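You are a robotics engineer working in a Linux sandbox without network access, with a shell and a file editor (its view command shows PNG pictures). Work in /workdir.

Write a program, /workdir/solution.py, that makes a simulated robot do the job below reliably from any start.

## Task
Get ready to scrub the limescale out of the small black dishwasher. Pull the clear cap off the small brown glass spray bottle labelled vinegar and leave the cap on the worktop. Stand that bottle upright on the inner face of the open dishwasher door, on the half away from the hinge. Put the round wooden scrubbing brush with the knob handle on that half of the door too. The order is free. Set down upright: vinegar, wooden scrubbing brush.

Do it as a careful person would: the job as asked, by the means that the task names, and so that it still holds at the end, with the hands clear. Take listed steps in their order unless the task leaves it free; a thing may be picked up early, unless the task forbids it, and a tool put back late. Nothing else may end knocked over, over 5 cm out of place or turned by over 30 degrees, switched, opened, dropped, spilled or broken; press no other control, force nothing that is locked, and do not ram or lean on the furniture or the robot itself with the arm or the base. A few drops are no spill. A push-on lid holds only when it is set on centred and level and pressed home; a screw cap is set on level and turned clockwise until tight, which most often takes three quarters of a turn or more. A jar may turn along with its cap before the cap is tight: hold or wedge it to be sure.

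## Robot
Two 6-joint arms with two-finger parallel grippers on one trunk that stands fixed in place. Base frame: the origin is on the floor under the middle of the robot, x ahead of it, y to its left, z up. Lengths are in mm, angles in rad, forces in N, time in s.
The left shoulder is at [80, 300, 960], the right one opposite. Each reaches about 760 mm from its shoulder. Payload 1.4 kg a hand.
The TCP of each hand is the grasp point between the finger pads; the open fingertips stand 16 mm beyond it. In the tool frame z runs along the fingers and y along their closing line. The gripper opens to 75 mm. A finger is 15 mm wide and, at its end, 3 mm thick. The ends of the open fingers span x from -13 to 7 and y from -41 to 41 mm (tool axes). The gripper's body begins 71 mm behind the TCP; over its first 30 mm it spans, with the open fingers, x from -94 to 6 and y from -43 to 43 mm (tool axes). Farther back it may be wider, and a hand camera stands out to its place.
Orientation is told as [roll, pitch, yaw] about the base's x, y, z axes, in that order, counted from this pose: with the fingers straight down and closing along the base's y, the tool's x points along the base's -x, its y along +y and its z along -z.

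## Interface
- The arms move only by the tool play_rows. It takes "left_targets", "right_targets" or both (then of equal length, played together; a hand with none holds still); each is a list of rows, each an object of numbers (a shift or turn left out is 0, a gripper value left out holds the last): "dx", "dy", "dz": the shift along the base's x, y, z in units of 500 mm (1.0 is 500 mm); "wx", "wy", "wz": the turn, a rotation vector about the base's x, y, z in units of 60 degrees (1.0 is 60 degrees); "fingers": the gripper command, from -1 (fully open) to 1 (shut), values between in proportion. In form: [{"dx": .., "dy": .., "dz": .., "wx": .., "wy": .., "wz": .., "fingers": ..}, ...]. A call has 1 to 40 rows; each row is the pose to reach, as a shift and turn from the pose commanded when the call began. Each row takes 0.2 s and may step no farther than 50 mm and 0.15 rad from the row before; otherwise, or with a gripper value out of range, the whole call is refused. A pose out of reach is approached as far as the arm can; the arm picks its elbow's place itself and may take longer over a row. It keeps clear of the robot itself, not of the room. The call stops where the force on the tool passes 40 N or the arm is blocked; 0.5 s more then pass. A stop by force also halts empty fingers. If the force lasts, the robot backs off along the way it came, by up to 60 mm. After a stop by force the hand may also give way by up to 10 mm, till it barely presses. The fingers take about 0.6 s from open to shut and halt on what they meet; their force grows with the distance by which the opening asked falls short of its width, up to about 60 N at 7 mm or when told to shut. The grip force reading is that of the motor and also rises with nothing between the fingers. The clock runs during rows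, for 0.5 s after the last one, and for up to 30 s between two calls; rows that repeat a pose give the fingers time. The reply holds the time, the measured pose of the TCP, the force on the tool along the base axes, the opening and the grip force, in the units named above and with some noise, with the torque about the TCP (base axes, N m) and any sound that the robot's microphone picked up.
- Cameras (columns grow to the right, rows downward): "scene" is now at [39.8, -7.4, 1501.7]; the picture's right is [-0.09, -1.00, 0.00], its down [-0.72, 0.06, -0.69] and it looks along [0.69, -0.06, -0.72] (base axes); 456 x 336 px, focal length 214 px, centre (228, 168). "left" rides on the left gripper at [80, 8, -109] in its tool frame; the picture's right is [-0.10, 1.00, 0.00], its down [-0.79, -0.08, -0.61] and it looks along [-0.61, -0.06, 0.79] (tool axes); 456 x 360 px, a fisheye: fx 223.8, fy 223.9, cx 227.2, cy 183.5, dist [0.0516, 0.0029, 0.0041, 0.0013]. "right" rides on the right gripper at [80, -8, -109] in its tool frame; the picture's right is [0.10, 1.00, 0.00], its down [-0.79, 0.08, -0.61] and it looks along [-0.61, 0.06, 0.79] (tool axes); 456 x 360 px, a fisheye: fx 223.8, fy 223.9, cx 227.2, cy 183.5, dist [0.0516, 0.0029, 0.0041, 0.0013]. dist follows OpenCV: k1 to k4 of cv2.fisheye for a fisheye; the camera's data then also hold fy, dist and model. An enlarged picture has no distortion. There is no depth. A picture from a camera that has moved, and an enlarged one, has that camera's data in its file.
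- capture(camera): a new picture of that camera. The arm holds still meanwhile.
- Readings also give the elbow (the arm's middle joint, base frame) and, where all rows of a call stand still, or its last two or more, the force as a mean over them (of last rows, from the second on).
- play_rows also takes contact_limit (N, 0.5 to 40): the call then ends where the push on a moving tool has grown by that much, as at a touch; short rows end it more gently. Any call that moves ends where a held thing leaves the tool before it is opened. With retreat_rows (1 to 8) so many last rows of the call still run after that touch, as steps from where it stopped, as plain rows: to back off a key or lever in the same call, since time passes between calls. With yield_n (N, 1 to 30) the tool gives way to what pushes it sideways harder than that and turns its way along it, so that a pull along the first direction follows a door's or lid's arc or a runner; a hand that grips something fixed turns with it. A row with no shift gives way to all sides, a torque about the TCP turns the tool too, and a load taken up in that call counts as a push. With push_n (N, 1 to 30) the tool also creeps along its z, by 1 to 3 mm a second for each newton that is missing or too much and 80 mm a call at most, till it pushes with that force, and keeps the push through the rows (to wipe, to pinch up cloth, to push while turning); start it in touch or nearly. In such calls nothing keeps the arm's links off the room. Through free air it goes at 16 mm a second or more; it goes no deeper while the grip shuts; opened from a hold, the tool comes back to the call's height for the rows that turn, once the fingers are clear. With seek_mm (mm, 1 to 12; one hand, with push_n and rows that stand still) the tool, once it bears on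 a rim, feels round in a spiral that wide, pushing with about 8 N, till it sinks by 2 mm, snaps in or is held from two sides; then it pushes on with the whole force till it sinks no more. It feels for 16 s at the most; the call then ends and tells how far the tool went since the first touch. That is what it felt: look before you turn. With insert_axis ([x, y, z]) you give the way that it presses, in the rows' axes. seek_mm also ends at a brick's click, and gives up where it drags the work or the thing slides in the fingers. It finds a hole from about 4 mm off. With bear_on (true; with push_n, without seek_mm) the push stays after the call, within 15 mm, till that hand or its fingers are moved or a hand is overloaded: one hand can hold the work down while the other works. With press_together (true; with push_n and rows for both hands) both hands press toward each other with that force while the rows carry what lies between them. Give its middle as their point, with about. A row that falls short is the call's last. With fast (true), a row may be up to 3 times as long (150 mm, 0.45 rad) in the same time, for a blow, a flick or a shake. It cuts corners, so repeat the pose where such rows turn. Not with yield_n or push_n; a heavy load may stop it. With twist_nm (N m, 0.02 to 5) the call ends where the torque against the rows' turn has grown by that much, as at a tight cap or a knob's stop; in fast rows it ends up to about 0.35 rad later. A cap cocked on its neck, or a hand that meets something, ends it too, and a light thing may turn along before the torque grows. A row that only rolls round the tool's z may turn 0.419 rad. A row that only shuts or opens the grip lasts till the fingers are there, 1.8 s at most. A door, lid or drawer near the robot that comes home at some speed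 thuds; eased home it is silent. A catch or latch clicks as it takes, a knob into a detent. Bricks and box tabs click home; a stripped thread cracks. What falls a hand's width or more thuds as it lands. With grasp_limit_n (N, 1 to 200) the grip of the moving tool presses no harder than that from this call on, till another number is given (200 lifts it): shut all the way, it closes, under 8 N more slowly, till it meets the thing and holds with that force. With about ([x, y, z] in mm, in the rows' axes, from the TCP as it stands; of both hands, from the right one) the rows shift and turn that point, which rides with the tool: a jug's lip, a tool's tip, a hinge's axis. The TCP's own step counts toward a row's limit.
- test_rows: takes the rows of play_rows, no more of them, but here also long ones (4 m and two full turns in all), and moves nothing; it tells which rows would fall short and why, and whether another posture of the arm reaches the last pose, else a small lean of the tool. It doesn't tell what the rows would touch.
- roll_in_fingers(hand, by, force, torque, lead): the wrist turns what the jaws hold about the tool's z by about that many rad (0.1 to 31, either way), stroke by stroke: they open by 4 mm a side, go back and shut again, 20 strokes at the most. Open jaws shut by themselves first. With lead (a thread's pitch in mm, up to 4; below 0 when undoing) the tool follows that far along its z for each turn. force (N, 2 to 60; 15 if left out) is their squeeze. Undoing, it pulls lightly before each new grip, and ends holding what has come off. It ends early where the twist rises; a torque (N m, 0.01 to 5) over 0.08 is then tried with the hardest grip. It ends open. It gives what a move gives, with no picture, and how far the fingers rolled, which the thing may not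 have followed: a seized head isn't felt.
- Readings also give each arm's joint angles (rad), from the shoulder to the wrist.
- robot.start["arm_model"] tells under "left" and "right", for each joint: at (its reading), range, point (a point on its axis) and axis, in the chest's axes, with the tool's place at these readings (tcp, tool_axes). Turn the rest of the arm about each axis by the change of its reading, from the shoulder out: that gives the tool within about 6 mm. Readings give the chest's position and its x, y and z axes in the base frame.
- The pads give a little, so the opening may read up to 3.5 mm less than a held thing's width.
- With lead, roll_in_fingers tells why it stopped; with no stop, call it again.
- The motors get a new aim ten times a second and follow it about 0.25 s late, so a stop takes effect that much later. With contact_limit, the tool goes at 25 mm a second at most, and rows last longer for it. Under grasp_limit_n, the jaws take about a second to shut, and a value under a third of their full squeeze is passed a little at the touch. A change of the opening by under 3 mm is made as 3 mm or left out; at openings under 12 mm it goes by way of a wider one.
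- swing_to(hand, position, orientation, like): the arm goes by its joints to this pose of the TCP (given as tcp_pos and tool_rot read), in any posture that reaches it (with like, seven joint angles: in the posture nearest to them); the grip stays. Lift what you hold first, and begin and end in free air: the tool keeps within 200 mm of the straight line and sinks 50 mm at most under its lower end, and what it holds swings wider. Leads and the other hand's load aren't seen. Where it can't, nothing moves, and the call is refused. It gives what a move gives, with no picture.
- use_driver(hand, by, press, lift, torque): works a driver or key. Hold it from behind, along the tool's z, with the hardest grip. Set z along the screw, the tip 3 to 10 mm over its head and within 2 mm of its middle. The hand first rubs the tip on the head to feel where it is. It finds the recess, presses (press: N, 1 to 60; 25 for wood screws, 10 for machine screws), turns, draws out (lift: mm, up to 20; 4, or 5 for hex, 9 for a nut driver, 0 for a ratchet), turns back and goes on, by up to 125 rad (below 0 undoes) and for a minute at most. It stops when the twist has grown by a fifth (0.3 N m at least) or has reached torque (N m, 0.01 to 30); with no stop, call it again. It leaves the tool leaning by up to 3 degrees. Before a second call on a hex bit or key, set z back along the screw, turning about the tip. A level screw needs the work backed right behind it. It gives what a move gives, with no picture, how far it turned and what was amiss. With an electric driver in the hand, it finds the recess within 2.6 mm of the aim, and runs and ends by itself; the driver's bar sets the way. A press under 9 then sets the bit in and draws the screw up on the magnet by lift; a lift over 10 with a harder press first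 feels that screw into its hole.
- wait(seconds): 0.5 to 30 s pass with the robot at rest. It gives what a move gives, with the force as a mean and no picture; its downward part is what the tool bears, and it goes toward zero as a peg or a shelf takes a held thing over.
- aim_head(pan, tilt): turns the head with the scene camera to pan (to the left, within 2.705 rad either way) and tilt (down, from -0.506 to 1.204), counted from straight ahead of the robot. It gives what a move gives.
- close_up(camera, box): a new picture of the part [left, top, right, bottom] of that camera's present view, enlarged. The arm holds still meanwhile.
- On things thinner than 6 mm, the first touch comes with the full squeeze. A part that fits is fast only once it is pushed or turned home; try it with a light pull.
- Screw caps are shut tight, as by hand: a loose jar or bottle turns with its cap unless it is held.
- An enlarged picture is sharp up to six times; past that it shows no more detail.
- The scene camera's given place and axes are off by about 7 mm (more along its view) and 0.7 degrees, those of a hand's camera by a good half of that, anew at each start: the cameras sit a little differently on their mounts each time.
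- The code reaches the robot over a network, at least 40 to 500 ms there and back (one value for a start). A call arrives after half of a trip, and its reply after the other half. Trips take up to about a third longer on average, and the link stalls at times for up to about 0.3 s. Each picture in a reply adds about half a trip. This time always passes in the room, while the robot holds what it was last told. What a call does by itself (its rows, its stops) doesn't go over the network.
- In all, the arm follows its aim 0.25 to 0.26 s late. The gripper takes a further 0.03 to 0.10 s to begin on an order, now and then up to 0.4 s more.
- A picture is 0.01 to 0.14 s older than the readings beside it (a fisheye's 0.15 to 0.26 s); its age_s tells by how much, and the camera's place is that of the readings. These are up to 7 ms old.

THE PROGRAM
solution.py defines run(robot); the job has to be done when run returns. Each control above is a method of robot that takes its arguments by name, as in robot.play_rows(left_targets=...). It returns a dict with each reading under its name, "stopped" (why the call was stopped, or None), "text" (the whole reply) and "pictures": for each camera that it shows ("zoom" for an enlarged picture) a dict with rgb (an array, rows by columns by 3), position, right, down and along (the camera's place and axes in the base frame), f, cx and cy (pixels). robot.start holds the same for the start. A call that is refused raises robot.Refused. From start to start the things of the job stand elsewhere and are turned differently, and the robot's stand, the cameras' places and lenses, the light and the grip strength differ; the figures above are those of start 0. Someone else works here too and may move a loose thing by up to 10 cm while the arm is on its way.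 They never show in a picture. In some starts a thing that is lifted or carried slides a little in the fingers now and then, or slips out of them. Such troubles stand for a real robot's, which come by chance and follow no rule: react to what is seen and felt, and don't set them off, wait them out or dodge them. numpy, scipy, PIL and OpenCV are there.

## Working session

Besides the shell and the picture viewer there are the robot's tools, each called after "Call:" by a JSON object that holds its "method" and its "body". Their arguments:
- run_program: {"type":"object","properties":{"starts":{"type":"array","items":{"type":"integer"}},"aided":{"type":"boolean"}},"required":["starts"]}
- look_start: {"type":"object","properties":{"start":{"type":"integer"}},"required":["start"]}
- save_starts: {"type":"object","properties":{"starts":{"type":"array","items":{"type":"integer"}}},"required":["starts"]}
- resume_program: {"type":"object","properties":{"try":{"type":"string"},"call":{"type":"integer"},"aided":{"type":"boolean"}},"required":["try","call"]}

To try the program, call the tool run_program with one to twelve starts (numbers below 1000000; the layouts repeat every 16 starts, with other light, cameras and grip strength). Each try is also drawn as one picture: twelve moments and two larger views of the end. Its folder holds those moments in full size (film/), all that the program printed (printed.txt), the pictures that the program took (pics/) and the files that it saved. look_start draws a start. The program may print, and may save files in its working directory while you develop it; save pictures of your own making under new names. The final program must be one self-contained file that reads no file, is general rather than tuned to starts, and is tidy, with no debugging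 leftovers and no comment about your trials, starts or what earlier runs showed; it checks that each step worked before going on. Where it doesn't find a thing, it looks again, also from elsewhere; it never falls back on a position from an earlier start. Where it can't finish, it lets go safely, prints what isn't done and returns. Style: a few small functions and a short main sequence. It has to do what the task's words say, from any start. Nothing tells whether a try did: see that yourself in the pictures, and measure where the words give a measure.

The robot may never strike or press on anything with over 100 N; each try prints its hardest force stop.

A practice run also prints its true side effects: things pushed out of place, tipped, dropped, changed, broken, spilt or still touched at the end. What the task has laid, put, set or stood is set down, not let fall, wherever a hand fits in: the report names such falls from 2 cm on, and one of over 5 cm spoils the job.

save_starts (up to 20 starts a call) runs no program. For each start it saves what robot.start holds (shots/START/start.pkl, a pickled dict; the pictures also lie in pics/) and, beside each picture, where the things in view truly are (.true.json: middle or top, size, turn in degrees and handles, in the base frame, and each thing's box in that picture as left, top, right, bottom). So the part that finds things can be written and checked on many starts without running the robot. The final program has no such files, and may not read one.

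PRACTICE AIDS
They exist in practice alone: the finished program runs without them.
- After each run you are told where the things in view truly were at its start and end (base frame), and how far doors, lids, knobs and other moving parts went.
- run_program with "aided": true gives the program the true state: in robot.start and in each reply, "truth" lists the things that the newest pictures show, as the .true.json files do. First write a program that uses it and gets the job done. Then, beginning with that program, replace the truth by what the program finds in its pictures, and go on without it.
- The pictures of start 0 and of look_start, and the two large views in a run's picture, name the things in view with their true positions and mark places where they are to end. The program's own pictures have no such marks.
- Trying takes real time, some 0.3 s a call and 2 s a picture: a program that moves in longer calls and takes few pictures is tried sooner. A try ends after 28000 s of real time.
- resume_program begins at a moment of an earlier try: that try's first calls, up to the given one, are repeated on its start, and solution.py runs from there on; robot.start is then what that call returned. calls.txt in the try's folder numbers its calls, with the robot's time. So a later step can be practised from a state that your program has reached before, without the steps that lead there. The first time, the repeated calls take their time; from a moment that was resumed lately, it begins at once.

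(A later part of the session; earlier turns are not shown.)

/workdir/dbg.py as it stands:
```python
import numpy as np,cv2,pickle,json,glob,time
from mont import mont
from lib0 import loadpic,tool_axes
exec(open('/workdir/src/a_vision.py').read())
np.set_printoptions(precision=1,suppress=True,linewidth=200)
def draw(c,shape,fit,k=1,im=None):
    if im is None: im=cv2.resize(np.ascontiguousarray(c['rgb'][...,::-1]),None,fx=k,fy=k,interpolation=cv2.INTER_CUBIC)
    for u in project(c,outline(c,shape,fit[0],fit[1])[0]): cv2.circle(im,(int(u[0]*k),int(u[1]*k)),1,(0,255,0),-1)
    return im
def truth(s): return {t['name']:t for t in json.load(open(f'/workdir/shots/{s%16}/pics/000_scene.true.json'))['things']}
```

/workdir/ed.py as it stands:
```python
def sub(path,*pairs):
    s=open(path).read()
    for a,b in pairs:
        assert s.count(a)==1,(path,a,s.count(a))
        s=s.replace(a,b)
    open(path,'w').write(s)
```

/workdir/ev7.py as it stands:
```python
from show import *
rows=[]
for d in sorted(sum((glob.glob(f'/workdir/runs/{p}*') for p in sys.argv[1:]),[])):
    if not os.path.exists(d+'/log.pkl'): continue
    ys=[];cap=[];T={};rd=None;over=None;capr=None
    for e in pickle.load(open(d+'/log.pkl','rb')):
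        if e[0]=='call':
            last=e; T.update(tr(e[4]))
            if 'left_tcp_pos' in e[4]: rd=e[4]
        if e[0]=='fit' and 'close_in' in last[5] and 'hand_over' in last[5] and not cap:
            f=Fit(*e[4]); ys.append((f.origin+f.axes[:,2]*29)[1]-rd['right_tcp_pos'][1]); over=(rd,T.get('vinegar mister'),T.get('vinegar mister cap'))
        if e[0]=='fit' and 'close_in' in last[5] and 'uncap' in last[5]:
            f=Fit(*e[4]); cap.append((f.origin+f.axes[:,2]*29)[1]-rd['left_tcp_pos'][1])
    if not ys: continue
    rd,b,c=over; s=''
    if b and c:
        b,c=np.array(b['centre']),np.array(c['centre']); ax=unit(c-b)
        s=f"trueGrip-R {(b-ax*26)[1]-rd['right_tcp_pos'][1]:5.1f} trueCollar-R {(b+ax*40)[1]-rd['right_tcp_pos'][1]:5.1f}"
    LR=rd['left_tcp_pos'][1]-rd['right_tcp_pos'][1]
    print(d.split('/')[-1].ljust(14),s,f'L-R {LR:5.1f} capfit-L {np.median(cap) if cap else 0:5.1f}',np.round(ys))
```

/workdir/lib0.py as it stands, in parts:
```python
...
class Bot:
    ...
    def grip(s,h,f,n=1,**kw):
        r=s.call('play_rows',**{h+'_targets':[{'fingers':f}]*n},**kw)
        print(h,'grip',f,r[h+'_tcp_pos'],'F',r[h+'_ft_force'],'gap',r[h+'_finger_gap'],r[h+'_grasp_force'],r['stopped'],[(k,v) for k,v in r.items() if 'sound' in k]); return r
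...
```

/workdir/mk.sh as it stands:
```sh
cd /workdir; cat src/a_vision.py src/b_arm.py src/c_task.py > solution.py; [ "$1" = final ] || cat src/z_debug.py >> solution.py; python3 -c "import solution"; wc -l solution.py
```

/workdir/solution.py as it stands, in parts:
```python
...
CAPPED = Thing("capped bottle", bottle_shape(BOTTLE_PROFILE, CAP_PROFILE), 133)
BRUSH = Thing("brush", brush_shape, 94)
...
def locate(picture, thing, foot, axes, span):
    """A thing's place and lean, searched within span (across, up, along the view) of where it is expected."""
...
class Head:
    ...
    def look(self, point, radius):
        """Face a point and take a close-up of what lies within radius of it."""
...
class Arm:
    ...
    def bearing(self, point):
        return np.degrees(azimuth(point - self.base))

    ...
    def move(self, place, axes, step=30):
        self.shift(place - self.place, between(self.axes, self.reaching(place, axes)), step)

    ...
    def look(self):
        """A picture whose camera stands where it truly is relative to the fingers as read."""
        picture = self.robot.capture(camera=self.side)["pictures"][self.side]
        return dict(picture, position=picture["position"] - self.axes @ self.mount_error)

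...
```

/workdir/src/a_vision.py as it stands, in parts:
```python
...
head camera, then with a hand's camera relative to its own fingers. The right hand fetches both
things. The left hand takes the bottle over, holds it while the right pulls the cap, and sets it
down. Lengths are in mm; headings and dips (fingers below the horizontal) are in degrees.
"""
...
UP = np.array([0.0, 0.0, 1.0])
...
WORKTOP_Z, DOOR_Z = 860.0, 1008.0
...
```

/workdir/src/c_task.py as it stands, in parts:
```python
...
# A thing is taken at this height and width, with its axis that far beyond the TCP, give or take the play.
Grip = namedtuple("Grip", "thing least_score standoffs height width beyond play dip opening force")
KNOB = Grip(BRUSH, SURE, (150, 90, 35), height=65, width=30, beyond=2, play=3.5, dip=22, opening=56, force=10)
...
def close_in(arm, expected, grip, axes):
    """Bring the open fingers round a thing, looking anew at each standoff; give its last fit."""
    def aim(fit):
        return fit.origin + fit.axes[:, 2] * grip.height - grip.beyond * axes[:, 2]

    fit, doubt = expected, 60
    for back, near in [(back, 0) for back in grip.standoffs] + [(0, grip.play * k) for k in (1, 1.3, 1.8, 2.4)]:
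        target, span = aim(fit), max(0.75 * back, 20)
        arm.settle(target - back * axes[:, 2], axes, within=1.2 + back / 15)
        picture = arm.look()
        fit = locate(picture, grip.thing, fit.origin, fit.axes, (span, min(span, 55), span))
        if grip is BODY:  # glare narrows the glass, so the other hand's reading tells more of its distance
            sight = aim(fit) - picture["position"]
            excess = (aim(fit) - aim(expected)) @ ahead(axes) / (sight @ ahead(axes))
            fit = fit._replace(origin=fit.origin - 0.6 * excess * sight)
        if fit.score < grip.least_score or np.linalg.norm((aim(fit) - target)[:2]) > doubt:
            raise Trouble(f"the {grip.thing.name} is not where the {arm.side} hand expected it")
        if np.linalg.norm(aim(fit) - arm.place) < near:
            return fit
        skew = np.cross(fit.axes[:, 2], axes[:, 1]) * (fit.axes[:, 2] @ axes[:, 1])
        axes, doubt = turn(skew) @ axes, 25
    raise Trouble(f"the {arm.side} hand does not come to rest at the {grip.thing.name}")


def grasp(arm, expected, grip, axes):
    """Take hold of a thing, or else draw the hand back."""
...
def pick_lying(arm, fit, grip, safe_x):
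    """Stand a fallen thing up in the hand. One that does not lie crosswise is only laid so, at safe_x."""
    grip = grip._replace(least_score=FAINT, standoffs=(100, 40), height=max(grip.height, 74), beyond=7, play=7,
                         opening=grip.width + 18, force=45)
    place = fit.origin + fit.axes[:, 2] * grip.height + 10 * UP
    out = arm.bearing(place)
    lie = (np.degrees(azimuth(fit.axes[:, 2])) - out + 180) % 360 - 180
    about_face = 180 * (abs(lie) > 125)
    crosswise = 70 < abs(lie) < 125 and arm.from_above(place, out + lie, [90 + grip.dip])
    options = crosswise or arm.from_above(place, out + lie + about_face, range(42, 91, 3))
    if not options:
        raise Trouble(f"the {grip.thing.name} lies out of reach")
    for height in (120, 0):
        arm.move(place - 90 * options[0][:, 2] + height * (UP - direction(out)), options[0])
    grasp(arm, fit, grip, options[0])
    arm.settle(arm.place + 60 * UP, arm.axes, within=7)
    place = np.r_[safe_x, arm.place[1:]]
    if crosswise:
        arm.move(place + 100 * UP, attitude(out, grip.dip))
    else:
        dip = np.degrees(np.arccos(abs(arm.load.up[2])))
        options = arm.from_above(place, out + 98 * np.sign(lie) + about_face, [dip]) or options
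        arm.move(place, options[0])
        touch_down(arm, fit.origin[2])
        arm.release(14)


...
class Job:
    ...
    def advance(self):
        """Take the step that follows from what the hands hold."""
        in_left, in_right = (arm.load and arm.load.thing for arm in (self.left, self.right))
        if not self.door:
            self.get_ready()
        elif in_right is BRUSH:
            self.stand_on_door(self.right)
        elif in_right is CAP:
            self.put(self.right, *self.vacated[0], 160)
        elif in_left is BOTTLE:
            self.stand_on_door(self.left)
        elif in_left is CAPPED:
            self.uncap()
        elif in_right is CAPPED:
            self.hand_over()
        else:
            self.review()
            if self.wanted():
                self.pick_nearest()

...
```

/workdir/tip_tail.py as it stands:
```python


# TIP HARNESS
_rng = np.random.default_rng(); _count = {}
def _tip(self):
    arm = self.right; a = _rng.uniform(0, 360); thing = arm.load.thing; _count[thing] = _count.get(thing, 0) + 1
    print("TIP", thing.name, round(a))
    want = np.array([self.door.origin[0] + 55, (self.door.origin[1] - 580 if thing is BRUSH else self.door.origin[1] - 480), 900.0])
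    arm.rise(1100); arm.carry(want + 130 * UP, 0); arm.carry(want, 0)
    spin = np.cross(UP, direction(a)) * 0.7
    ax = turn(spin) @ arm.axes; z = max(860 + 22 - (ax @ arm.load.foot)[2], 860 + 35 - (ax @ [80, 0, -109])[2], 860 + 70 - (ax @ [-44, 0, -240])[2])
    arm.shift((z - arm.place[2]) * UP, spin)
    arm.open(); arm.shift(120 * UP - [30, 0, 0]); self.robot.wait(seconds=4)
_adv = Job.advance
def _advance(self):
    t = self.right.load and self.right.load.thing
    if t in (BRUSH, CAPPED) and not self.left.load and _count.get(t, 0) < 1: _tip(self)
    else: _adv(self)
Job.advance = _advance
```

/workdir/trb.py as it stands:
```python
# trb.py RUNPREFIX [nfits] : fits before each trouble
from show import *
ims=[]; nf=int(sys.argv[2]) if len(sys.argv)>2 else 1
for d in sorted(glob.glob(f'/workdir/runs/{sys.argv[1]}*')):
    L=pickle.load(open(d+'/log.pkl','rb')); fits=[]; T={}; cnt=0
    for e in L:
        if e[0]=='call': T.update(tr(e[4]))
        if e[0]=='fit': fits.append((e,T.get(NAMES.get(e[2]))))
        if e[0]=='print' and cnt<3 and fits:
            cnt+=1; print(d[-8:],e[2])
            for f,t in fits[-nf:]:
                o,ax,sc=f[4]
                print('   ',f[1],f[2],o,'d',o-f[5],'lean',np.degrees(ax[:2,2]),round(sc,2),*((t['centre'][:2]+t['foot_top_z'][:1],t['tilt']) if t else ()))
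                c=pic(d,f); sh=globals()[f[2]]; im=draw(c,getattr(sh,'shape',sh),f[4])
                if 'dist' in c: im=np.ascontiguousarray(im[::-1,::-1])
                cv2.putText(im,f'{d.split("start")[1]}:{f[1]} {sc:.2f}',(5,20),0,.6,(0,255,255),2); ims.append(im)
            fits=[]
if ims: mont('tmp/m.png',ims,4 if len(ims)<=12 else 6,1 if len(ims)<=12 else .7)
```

```bash
cd /workdir && python3 - <<'E'
from ed import sub
sub('src/c_task.py',
('''Grip = namedtuple("Grip", "thing least_score standoffs height width beyond play dip opening force")''',
'''# Seen end on it cannot be measured from close by, so then the last look is from the last standoff.
Grip = namedtuple("Grip", "thing least_score standoffs height width beyond play dip opening force end_on",
                  defaults=[False])'''),
('''        picture = arm.look()
        fit = locate(picture, grip.thing''','''        if near and grip.end_on:
            return fit
        picture = arm.look()
        fit = locate(picture, grip.thing'''),
('''standoffs=(100, 40), height''','''standoffs=(110, 65), height'''),
('''place - 90 * options''','''place - 100 * options'''),
('''    grasp(arm, fit, grip, options[0])''','''    grasp(arm, fit, grip._replace(end_on=abs(lie) < 60), options[0])'''))
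sub('tip_tail.py',('a = _rng.uniform(0, 360)','a = _rng.uniform(-30, 30)'),('t in (BRUSH, CAPPED)','t is BRUSH'))
E
sh mk.sh; cat tip_tail.py >> solution.py
```

```text
792 solution.py
```

Call:
{"method": "run_program", "body": {"starts": [2,15,7], "aided": true}}

```text
start 2: the program ran to its end; ended at 386 s after 270 calls; force stops 0; side effects: none; picture: runs/031_start2/film.png
truly, at the start (base frame, mm): vinegar mister middle [681.0, -214.0, 915.0], turned -37.0 degrees; open dishwasher door top [555.0, 201.0, 1008.0], turned 0.0 degrees; wooden scrubbing brush middle [600.0, -200.0, 907.0], turned 0.0 degrees; dishwasher door middle [631.0, 200.0, 987.0], turned to 89.0 degrees (shut 0.0, open 89.0)
truly, at the end (base frame, mm): vinegar mister middle [528.0, 262.0, 1064.0], turned 136.0 degrees; open dishwasher door top [555.0, 201.0, 1008.0], turned 0.0 degrees; wooden scrubbing brush middle [544.0, 148.0, 1055.0], turned -39.0 degrees; vinegar mister button middle [529.0, 262.0, 1130.0], slid to -0.0 (shut 0.0, open 4.0); potted plant middle [374.0, 859.0, 1185.0], turned 0.0 degrees
truly, parts that move: dishwasher door turns from 0 (shut) to 89 (open) degrees: 89 at the start, 89 to 89 on the way, 89 at the end; vinegar mister button slides from 0 (shut) to 4 (open) mm: -0 at the start, -0 to -0 on the way, -0 at the end; top kitchen unit drawer slides from 0 (shut) to 655 (open) mm: 0 at the start, 0 to 0 on the way, 0 at the end; start key slides from 0 (shut) to 2 (open) mm: -0 at the start, -0 to -0 on the way, -0 at the end; power key slides from 0 (shut) to 2 (open) mm: -0 at the start, -0 to -0 on the way, -0 at the end; second kitchen unit drawer slides from 0 (shut) to 655 (open) mm: 0 at the start, 0 to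 0 on the way, 0 at the end; sign slider slides from 0 (shut) to 58 (open) mm: 0 at the start, 0 to 0 on the way, 0 at the end; tub light button slides from 0 (shut) to 2 (open) mm: -0 at the start, -0 to -0 on the way, -0 at the end
TIP brush -1

start 15: the program ran to its end; ended at 380 s after 259 calls; force stops 0; side effects: none; picture: runs/031_start15/film.png
truly, at the start (base frame, mm): vinegar mister middle [620.0, -229.0, 915.0], turned -12.0 degrees; open dishwasher door top [555.0, 251.0, 1008.0], turned 0.0 degrees; wooden scrubbing brush middle [600.0, -150.0, 907.0], turned 0.0 degrees; vinegar mister cap middle [620.0, -229.0, 978.0], turned -12.0 degrees; vinegar mister button middle [620.0, -229.0, 981.0], slid to -0.0 (shut 0.0, open 4.0); dishwasher door middle [631.0, 250.0, 987.0], turned to 89.0 degrees (shut 0.0, open 89.0)
truly, at the end (base frame, mm): vinegar mister middle [549.0, 309.0, 1063.0], turned 163.0 degrees; open dishwasher door top [555.0, 251.0, 1008.0], turned 0.0 degrees; wooden scrubbing brush middle [550.0, 192.0, 1055.0], turned -4.0 degrees; vinegar mister button middle [551.0, 309.0, 1129.0], slid to -0.0 (shut 0.0, open 4.0); potted plant middle [374.0, 909.0, 1185.0], turned 0.0 degrees; dishwasher door middle [631.0, 251.0, 987.0], turned to 89.0 degrees (shut 0.0, open 89.0)
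truly, parts that move: vinegar mister button slides from 0 (shut) to 4 (open) mm: -0 at the start, -0 to -0 on the way, -0 at the end; dishwasher door turns from 0 (shut) to 89 (open) degrees: 89 at the start, 89 to 89 on the way, 89 at the end; start key slides from 0 (shut) to 2 (open) mm: -0 at the start, -0 to -0 on the way, -0 at the end; power key slides from 0 (shut) to 2 (open) mm: -0 at the start, -0 to -0 on the way, -0 at the end; top kitchen unit drawer slides from 0 (shut) to 655 (open) mm: 0 at the start, 0 to 0 on the way, 0 at the end; second kitchen unit drawer slides from 0 (shut) to 655 (open) mm: 0 at the start, 0 to 0 on the way, 0 at the end; sign slider slides from 0 (shut) to 58 (open) mm: 0 at the start, 0 to 0 on the way, 0 at the end; tub light button slides from 0 (shut) to 2 (open) mm: -0 at the start, -0 to -0 on the way, -0 at the end
TIP brush -28

start 7: the program ran to its end; ended at 443 s after 310 calls; force stops 0; side effects: none; picture: runs/031_start7/film.png
truly, at the start (base frame, mm): vinegar mister middle [626.0, -129.0, 915.0], turned 115.0 degrees; open dishwasher door top [505.0, 201.0, 1008.0], turned 0.0 degrees; wooden scrubbing brush middle [550.0, -200.0, 907.0], turned 0.0 degrees; vinegar mister cap middle [626.0, -129.0, 978.0], turned 115.0 degrees; vinegar mister button middle [626.0, -129.0, 981.0], slid to -0.0 (shut 0.0, open 4.0); dishwasher door middle [581.0, 200.0, 987.0], turned to 89.0 degrees (shut 0.0, open 89.0); herbs jar clip middle [762.0, 416.0, 787.0], turned to -0.0 degrees (shut 0.0, open 80.0); turmeric jar clip middle [766.0, 493.0, 787.0], turned to -0.0 degrees (shut 0.0, open 80.0); chilli jar clip middle [769.0, 303.0, 787.0], turned to -0.0 degrees (shut 0.0, open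 80.0); top kitchen unit drawer middle [773.0, -375.0, 733.0], slid to 0.0 (shut 0.0, open 655.0); herbs jar lid middle [800.0, 429.0, 809.0], turned to -0.0 degrees (shut 0.0, open 150.0); chilli jar lid middle [800.0, 329.0, 809.0], turned to -0.0 degrees (shut 0.0, open 150.0); herbs jar middle [796.0, 428.0, 766.0], turned -70.0 degrees; turmeric jar lid middle [801.0, 513.0, 809.0], turned to -0.0 degrees (shut 0.0, open 150.0); chilli jar middle [796.0, 327.0, 766.0], turned -50.0 degrees; pepper jar clip middle [768.0, 209.0, 787.0], turned to -0.0 degrees (shut 0.0, open 80.0)
truly, at the end (base frame, mm): vinegar mister middle [491.0, 263.0, 1064.0], turned -85.0 degrees; open dishwasher door top [505.0, 201.0, 1008.0], turned 0.0 degrees; wooden scrubbing brush middle [493.0, 145.0, 1055.0], turned 49.0 degrees; vinegar mister button middle [493.0, 263.0, 1129.0], slid to -0.0 (shut 0.0, open 4.0); dishwasher door middle [581.0, 201.0, 987.0], turned to 89.0 degrees (shut 0.0, open 89.0)
truly, parts that move: vinegar mister button slides from 0 (shut) to 4 (open) mm: -0 at the start, -0 to -0 on the way, -0 at the end; dishwasher door turns from 0 (shut) to 89 (open) degrees: 89 at the start, 89 to 89 on the way, 89 at the end; herbs jar clip turns from 0 (shut) to 80 (open) degrees: -0 at the start, -0 to -0 on the way, -0 at the end; turmeric jar clip turns from 0 (shut) to 80 (open) degrees: -0 at the start, -0 to -0 on the way, -0 at the end; chilli jar clip turns from 0 (shut) to 80 (open) degrees: -0 at the start, -0 to -0 on the way, -0 at the end; top kitchen unit drawer slides from 0 (shut) to 655 (open) mm: 0 at the start, 0 to 0 on the way, 0 at the end; herbs jar lid turns from 0 (shut) to 150 (open) degrees: -0 at the start, -0 to -0 on the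 way, -0 at the end; chilli jar lid turns from 0 (shut) to 150 (open) degrees: -0 at the start, -0 to -0 on the way, -0 at the end
TIP brush -26
Trouble: the capped bottle is not where the right hand expected it
```

```bash
cd /workdir && python3 lie.py 025 026 027 030 031 | grep "^  S" | awk '{d=$5-$4; k=($7<20)?"up":"lie"; if(k=="up"||$5>0.62) print k,$3,d,$4,$5}' | sort -k1,1 -k3,3g | awk '{a[$1]=a[$1]"|"$2" "$3" "$4; n[$1]++; l[$1,n[$1]]=$0} END{for(i=1;i<=4;i++)print l["lie",i]; for(i=n["up"]-4;i<=n["up"];i++)print l["up",i]}'; python3 trb.py 031 2>&1 | tail -8 | cut -c1-170; python3 ev7.py 025 026 027 030 031 | cut -c1-14,48-120; sh mk.sh final; sed -n '/grasping, setting down/,/def hand_over/p' solution.py | sed '/^def touch_down/,/^def pick_lying/{/^def pick_lying/!d}'; awk 'length>120' solution.py; python3 -m pyflakes solution.py 2>&1 | head
```

```text
lie brush_shape 0.09 0.60 0.69
lie BRUSH 0.1 0.54 0.64
lie BRUSH 0.13 0.54 0.67
lie BRUSH 0.13 0.55 0.68
up BRUSH -0.05 0.81 0.76
up CAPPED -0.05 0.64 0.59
up BRUSH -0.04 0.76 0.72
up BRUSH -0.04 0.77 0.73
up BRUSH -0.04 0.78 0.74
_start15 TIP brush -28
    31 BRUSH [ 601.7 -150.5  856.6] d [ 1.6 -0.7  0.7] lean [ 2.6 -1.3] 0.86 [600.0, -150.0, 860.0] 0
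1_start2 TIP brush -1
    30 BRUSH [ 603.  -201.4  851.4] d [1.8 0.3 2.7] lean [3.4 0.1] 0.77 [600.0, -200.0, 860.0] 0
1_start7 TIP brush -26
    37 BRUSH [ 556.5 -202.5  841.8] d [-0.5  0.1  0.1] lean [4.5 0.5] 0.85 [550.0, -200.0, 860.0] 0
1_start7 Trouble: the capped bottle is not where the right hand expected it
    60 CAPPED [ 541.7 -124.5  892.8] d [-85.9  11.8  32.8] lean [14.4 -1.6] 0.53 [626.0, -129.0, 860.0] 0
025_start5    6.7 L-R  -4.2 capfit-L   8.2 [-13. -17. -16.]
025_start7    4.5 L-R  -8.9 capfit-L  -2.4 [-10. -10. -19. -16.]
025_start8    4.0 L-R   3.9 capfit-L  -3.6 [ 2. -6.  1.  2.]
026_start1    3.5 L-R  -3.4 capfit-L  16.2 [-15. -16. -16.]
027_start0    7.4 L-R  -0.4 capfit-L   6.5 [ -6. -10.  -1. -15. -14.]
027_start12   0.5 L-R   3.6 capfit-L   8.9 [ 5. -6. -0.]
027_start4    5.8 L-R  -0.2 capfit-L   2.2 [ -8.  -8. -17.]
027_start9    3.8 L-R   1.1 capfit-L  -5.5 [  2.  -5. -15.]
030_start15   7.1 L-R   5.1 capfit-L   0.2 [-2. -5.  1.  0.]
030_start3    3.9 L-R  -2.9 capfit-L   6.4 [-10. -16. -14.]
030_start6    2.2 L-R  -1.4 capfit-L  15.5 [-13. -18. -17.]
031_start15   2.9 L-R  -0.9 capfit-L   2.2 [-12. -10. -11.]
031_start2    3.9 L-R  -2.6 capfit-L  -3.7 [ -4. -11. -15.]
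031_start7    5.2 L-R  -3.9 capfit-L  -2.5 [-12. -11. -24.  -5.  -6.]
766 solution.py
# ---------------------------------------------------------------- grasping, setting down, pulling

# A thing is taken at this height and width, with its axis that far beyond the TCP, give or take the play.
# Seen end on it cannot be measured from close by, so then the last look is from the last standoff.
Grip = namedtuple("Grip", "thing least_score standoffs height width beyond play dip opening force end_on",
                  defaults=[False])
KNOB = Grip(BRUSH, SURE, (150, 90, 35), height=65, width=30, beyond=2, play=3.5, dip=22, opening=56, force=10)
COLLAR = Grip(CAPPED, CLEAR, (150, 90, 35), height=95, width=22, beyond=3, play=3.5, dip=18, opening=50, force=25)
BODY = Grip(CAPPED, FAINT, (70, 30), height=29, width=43, beyond=0, play=4, dip=15, opening=75, force=60)
CAP_WALL = Grip(CAPPED, FAINT, (55, 25), height=120, width=20, beyond=3, play=3.5, dip=42, opening=42, force=25)


def close_in(arm, expected, grip, axes):
    """Bring the open fingers round a thing, looking anew at each standoff; give its last fit."""
    def aim(fit):
        return fit.origin + fit.axes[:, 2] * grip.height - grip.beyond * axes[:, 2]

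    fit, doubt = expected, 60
    for back, near in [(back, 0) for back in grip.standoffs] + [(0, grip.play * k) for k in (1, 1.3, 1.8, 2.4)]:
        target, span = aim(fit), max(0.75 * back, 20)
        arm.settle(target - back * axes[:, 2], axes, within=1.2 + back / 15)
        if near and grip.end_on:
            return fit
        picture = arm.look()
        fit = locate(picture, grip.thing, fit.origin, fit.axes, (span, min(span, 55), span))
        if grip is BODY:  # glare narrows the glass, so the other hand's reading tells more of its distance
            sight = aim(fit) - picture["position"]
            excess = (aim(fit) - aim(expected)) @ ahead(axes) / (sight @ ahead(axes))
            fit = fit._replace(origin=fit.origin - 0.6 * excess * sight)
        if fit.score < grip.least_score or np.linalg.norm((aim(fit) - target)[:2]) > doubt:
            raise Trouble(f"the {grip.thing.name} is not where the {arm.side} hand expected it")
        if np.linalg.norm(aim(fit) - arm.place) < near:
            return fit
        skew = np.cross(fit.axes[:, 2], axes[:, 1]) * (fit.axes[:, 2] @ axes[:, 1])
        axes, doubt = turn(skew) @ axes, 25
    raise Trouble(f"the {arm.side} hand does not come to rest at the {grip.thing.name}")


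def grasp(arm, expected, grip, axes):
    """Take hold of a thing, or else draw the hand back."""
    try:
        arm.open(grip.opening)
        fit = close_in(arm, expected, grip, axes)
        arm.hold(grip.thing, fit, unit(expected.axes[:, 2] + fit.axes[:, 2]))
        arm.shut(grip.force)
        if abs(arm.gap - grip.width) > 4:
            raise Trouble(f"the {arm.side} hand has a bad hold of the {grip.thing.name}")
    except Trouble:
        arm.release(12)
        raise


def pick_lying(arm, fit, grip, safe_x):
    """Stand a fallen thing up in the hand. One that does not lie crosswise is only laid so, at safe_x."""
    grip = grip._replace(least_score=FAINT, standoffs=(110, 65), height=max(grip.height, 74), beyond=7, play=7,
                         opening=grip.width + 18, force=45)
    place = fit.origin + fit.axes[:, 2] * grip.height + 10 * UP
    out = arm.bearing(place)
    lie = (np.degrees(azimuth(fit.axes[:, 2])) - out + 180) % 360 - 180
    about_face = 180 * (abs(lie) > 125)
    crosswise = 70 < abs(lie) < 125 and arm.from_above(place, out + lie, [90 + grip.dip])
    options = crosswise or arm.from_above(place, out + lie + about_face, range(42, 91, 3))
    if not options:
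        raise Trouble(f"the {grip.thing.name} lies out of reach")
    for height in (120, 0):
        arm.move(place - 100 * options[0][:, 2] + height * (UP - direction(out)), options[0])
    grasp(arm, fit, grip._replace(end_on=abs(lie) < 60), options[0])
    arm.settle(arm.place + 60 * UP, arm.axes, within=7)
    place = np.r_[safe_x, arm.place[1:]]
    if crosswise:
        arm.move(place + 100 * UP, attitude(out, grip.dip))
    else:
        dip = np.degrees(np.arccos(abs(arm.load.up[2])))
        options = arm.from_above(place, out + 98 * np.sign(lie) + about_face, [dip]) or options
        arm.move(place, options[0])
        touch_down(arm, fit.origin[2])
        arm.release(14)


# ---------------------------------------------------------------- the job

WORKTOP_VIEW = np.array([640.0, -220.0, WORKTOP_Z])  # the middles of the areas that are searched
DOOR_VIEW = np.array([600.0, 220.0, DOOR_Z])
MEETING = np.array([280.0, -25.0, 1035.0])  # in free air between the arms
# Near the door's free edge, so that the left hand's camera hangs clear beyond it.
DOOR_SPOTS = {"right": [-12, -62, 0], "left": [-18, 55, 0]}
GOALS = {CAP: "the cap pulled off and left on the worktop",
         BOTTLE: "the vinegar bottle upright on the outer half of the door",
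         BRUSH: "the scrubbing brush upright on the outer half of the door"}


class Job:
    """The job's state and steps. Each step can be begun anew after a trouble."""

    def __init__(self, robot):
        self.robot, self.head = robot, Head(robot)
        self.left, self.right = Arm(robot, "left"), Arm(robot, "right")
        self.door, self.cap_grip = None, CAP_WALL
        self.vacated = []  # the places on the worktop that things were taken from, with the hand's heading
        self.spots = {}  # where each thing was put
        self.undone = set(GOALS)

    def advance(self):
        """Take the step that follows from what the hands hold."""
        in_left, in_right = (arm.load and arm.load.thing for arm in (self.left, self.right))
        if not self.door:
            self.get_ready()
        elif in_right is BRUSH:
            self.stand_on_door(self.right)
        elif in_right is CAP:
            self.put(self.right, *self.vacated[0], 160)
        elif in_left is BOTTLE:
            self.stand_on_door(self.left)
        elif in_left is CAPPED:
            self.uncap()
        elif in_right is CAPPED:
            self.hand_over()
        else:
            self.review()
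            if self.wanted():
                self.pick_nearest()

    def wanted(self):
        """The things that are still to be fetched from the worktop."""
        return [thing for goal, thing in ((BOTTLE, CAPPED), (BRUSH, BRUSH)) if goal in self.undone]

    def get_ready(self):
        """Raise the arms out of the head's view, and measure their cameras and the door."""
        for arm in (self.right, self.left):
            arm.move(np.array([240, arm.place[1], arm.place[2] + 20]), arm.axes)
            arm.rise(1030)
            arm.move(*PARKED[arm.side])
            arm.calibrate()
        for picture in self.views(self.left, DOOR_VIEW):
            door = match(picture, DOOR, DOOR_VIEW - [70, 0, 0], [LEVEL], grid([180, 200, 0], [4, 4, 1]),
                         [10, 10, 0, 0, 0, 0.03])
            if door.score > CLEAR:
                self.door = door
                return
        raise Trouble("the open door is not to be seen")

    def views(self, arm, middle):
        """Pictures of a surface: by the head, then by the arm's camera from two sides."""
        yield self.head.look(middle + 40 * UP, 270)
        for side in (-20, 20):
            axes = attitude(arm.bearing(middle) + side, 50)
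            arm.move(middle * [1, 1, 0] + 1130 * UP - 260 * ahead(axes), axes)
            picture = arm.look()
            arm.park()
            yield picture

    def search(self):
        """The fits of the wanted things that stand or lie on the worktop."""
        for picture in self.views(self.right, WORKTOP_VIEW):
            fits = {}
            for thing in self.wanted():
                upright, fallen = (find(picture, thing, WORKTOP_VIEW, 260) for find in (standing, lying))
                fit = fallen if fallen.score > upright.score + 0.06 else upright
                if fit.score > SURE:
                    fits[thing] = fit
            if fits:
                return fits
        raise Trouble("nothing that is still wanted is seen on the worktop")

    def pick_nearest(self):
        """Lift the nearer of the things with the right hand; one that has fallen over comes last."""
        fits = self.search()
        upright = [thing for thing in fits if fits[thing].axes[2, 2] > 0.5]
        thing = min(upright or fits, key=lambda thing: np.linalg.norm(fits[thing].origin - self.right.base))
        fit, grip = fits.pop(thing), KNOB if thing is BRUSH else COLLAR
        if upright:
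            self.pick_standing(fit.origin, grip, [other.origin for other in fits.values()])
        else:
            pick_lying(self.right, fit, grip, self.door.origin[0] + 25)

    def pick_standing(self, foot, grip, others):
        """Reach past the other things, make sure that this one is still there, and lift it."""
        arm = self.right
        grip = grip._replace(standoffs=np.minimum(grip.standoffs, np.hypot(*(foot - arm.base)[:2]) - 300))
        heading = clear_heading(arm, foot, others)
        axes = arm.reaching(foot + (grip.height + 20) * UP, attitude(heading, grip.dip))
        for height in (180, grip.height):
            arm.move(foot + height * UP - grip.standoffs[0] * axes[:, 2], axes)
        now = standing(self.head.look(foot + 50 * UP, 200), grip.thing, foot, 120)
        if now.score > SURE and np.linalg.norm(now.origin - foot) > 15:
            raise Trouble(f"the {grip.thing.name} has been moved")
        grasp(arm, Fit(foot), grip, axes)
        if now.score > SURE:
            self.head.learn(now.origin, arm.grip_point(arm.held()))
        self.vacated.append((foot, heading))
        arm.shift(70 * UP - 5 * ahead(axes), -0.08 * axes[:, 1], step=15)

    def hand_over(self):
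python3.13: No module named pyflakes
```

```bash
cd /workdir && python3 lie.py 025 026 027 030 031 | grep -B4 "CAPPED 0.64 0.59" | cut -c1-100; python3 show.py 031_start7 fp 54 76 | cut -c1-150
```

```text
    F 414 [ 779. -423.  911.] -46 3 0.30 [747.0, -419.0, 880.0]
  P 415 Trouble: the right arm stopped in row 1 (right hand): the force on the ['pick_lying', 'grasp
  P 423 Not done: the scrubbing brush upright on the outer half of the door 
030_start6
  S 16 CAPPED 0.64 0.59 tilt 0
  FIT 57 CAPPED head [ 628.1 -137.   860. ] d [ 0.5 -0.8  0. ] lean [0. 0.] 0.87 true [626.0, -129.0, 860.0] 0
  FIT 60 CAPPED hand [ 541.7 -124.5  892.8] d [-85.9  11.8  32.8] lean [14.4 -1.6] 0.53 true [626.0, -129.0, 860.0] 0
   PRINT 62 Trouble: the capped bottle is not where the right hand expected it
  FIT 67 CAPPED head [ 627.6 -136.2  860. ] d [-12.4  83.8   0. ] lean [0. 0.] 0.89 true [626.0, -129.0, 860.0] 0
  FIT 67 CAPPED head [ 610.8 -132.8  875.1] d [-29.2  87.2  -8.9] lean [ 56.  -10.7] 0.69 true [626.0, -129.0, 860.0] 0
  FIT 67 BRUSH head [ 607.  -134.5  860. ] d [-33.   85.5   0. ] lean [0. 0.] 0.49 true [610.0, -413.0, 845.0] 98
  FIT 67 BRUSH head [ 565.2 -406.2  885.1] d [ -74.8 -186.2    1.1] lean [ 51.8 -23.8] 0.71 true [610.0, -413.0, 845.0] 98
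  FIT 72 CAPPED head [ 628.1 -137.1  860. ] d [ 0.5 -0.8  0. ] lean [0. 0.] 0.86 true [626.0, -129.0, 860.0] 0
  FIT 75 CAPPED hand [ 636.  -129.1  827.6] d [  8.4   7.2 -32.4] lean [1.3 0.3] 0.56 true [626.0, -129.0, 860.0] 0
```

View /workdir/tmp/m.png

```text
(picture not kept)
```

```bash
cd /workdir && python3 - <<'E'
from ed import sub
sub('src/c_task.py',
('''opening=42, force=25)
''','''opening=42, force=25)
APPROACH = np.array([-0.2, 0.0, 1.0])  # in tool axes; from the camera's side, to keep the whole thing in view
'''),
('''target - back * axes[:, 2], axes''','''target - back * axes @ APPROACH, axes'''),
('''place - 100 * options[0][:, 2] + height''','''place - 100 * options[0] @ APPROACH + height'''),
('''        for height in (180, grip.height):
            arm.move(foot + height * UP - grip.standoffs[0] * axes[:, 2], axes)''','''        for height in (200, grip.height):
            arm.move(foot + height * UP - grip.standoffs[0] * axes @ APPROACH, axes)'''),
('''def pick_lying(arm, fit, grip, safe_x):
    """Stand a fallen thing up in the hand. One that does not lie crosswise is only laid so, at safe_x."""''',
'''def pick_lying(arm, fit, grip, spot):
    """Stand a fallen thing up in the hand. One that does not lie crosswise is only laid so, on the spot."""'''),
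('''np.r_[safe_x, arm.place[1:]]''','''np.r_[spot[:2], arm.place[2]]'''),
('''            pick_lying(self.right, fit, grip, self.door.origin[0] + 25)
''','''            spot = np.array([self.door.origin[0] + 25, fit.origin[1] + 80 * fit.axes[1, 2], WORKTOP_Z])
            self.vacated.append((spot, self.right.bearing(spot)))
            pick_lying(self.right, fit, grip, spot)
'''))
sub('src/a_vision.py',
('''things. The left hand takes the bottle over, holds it while the right pulls the cap, and sets it
down. Lengths are in mm; headings and dips (fingers below the horizontal) are in degrees.''',
'''things, and rights them if they have fallen over. The left hand takes the bottle over, holds it
while the right pulls the cap, and sets it down.
Lengths are in mm; headings and dips (fingers below the horizontal) are in degrees.'''))
E
sh mk.sh final; awk 'length>120' solution.py; rm -rf src_032; cp -r src src_032; cat ends.py
```

```text
770 solution.py
import glob,sys,cv2,json,numpy as np
cols=[]
for d in sorted(glob.glob(f'runs/{sys.argv[1]}*')):
    z=sorted(glob.glob(d+'/pics/*zoom*.png'))[-3:]
    z.sort(key=lambda f:json.load(open(f[:-4]+'.json'))['along'][1])
    t=[]
    for f,k in((z[0],.3),(z[2],.5)):
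        im=cv2.imread(f); h,w=im.shape[:2]; r=int(h*k); x=w//2+(int(h*.15) if k==.5 else 0)
        t.append(cv2.resize(im[h//2-r:h//2+r,x-r:x+r],(140,140),interpolation=cv2.INTER_AREA))
    c=np.vstack(t); cv2.putText(c,d[-4:],(2,14),0,.5,(0,0,255),1); cols.append(c)
cv2.imwrite('tmp/ends.png',np.hstack(cols))
```

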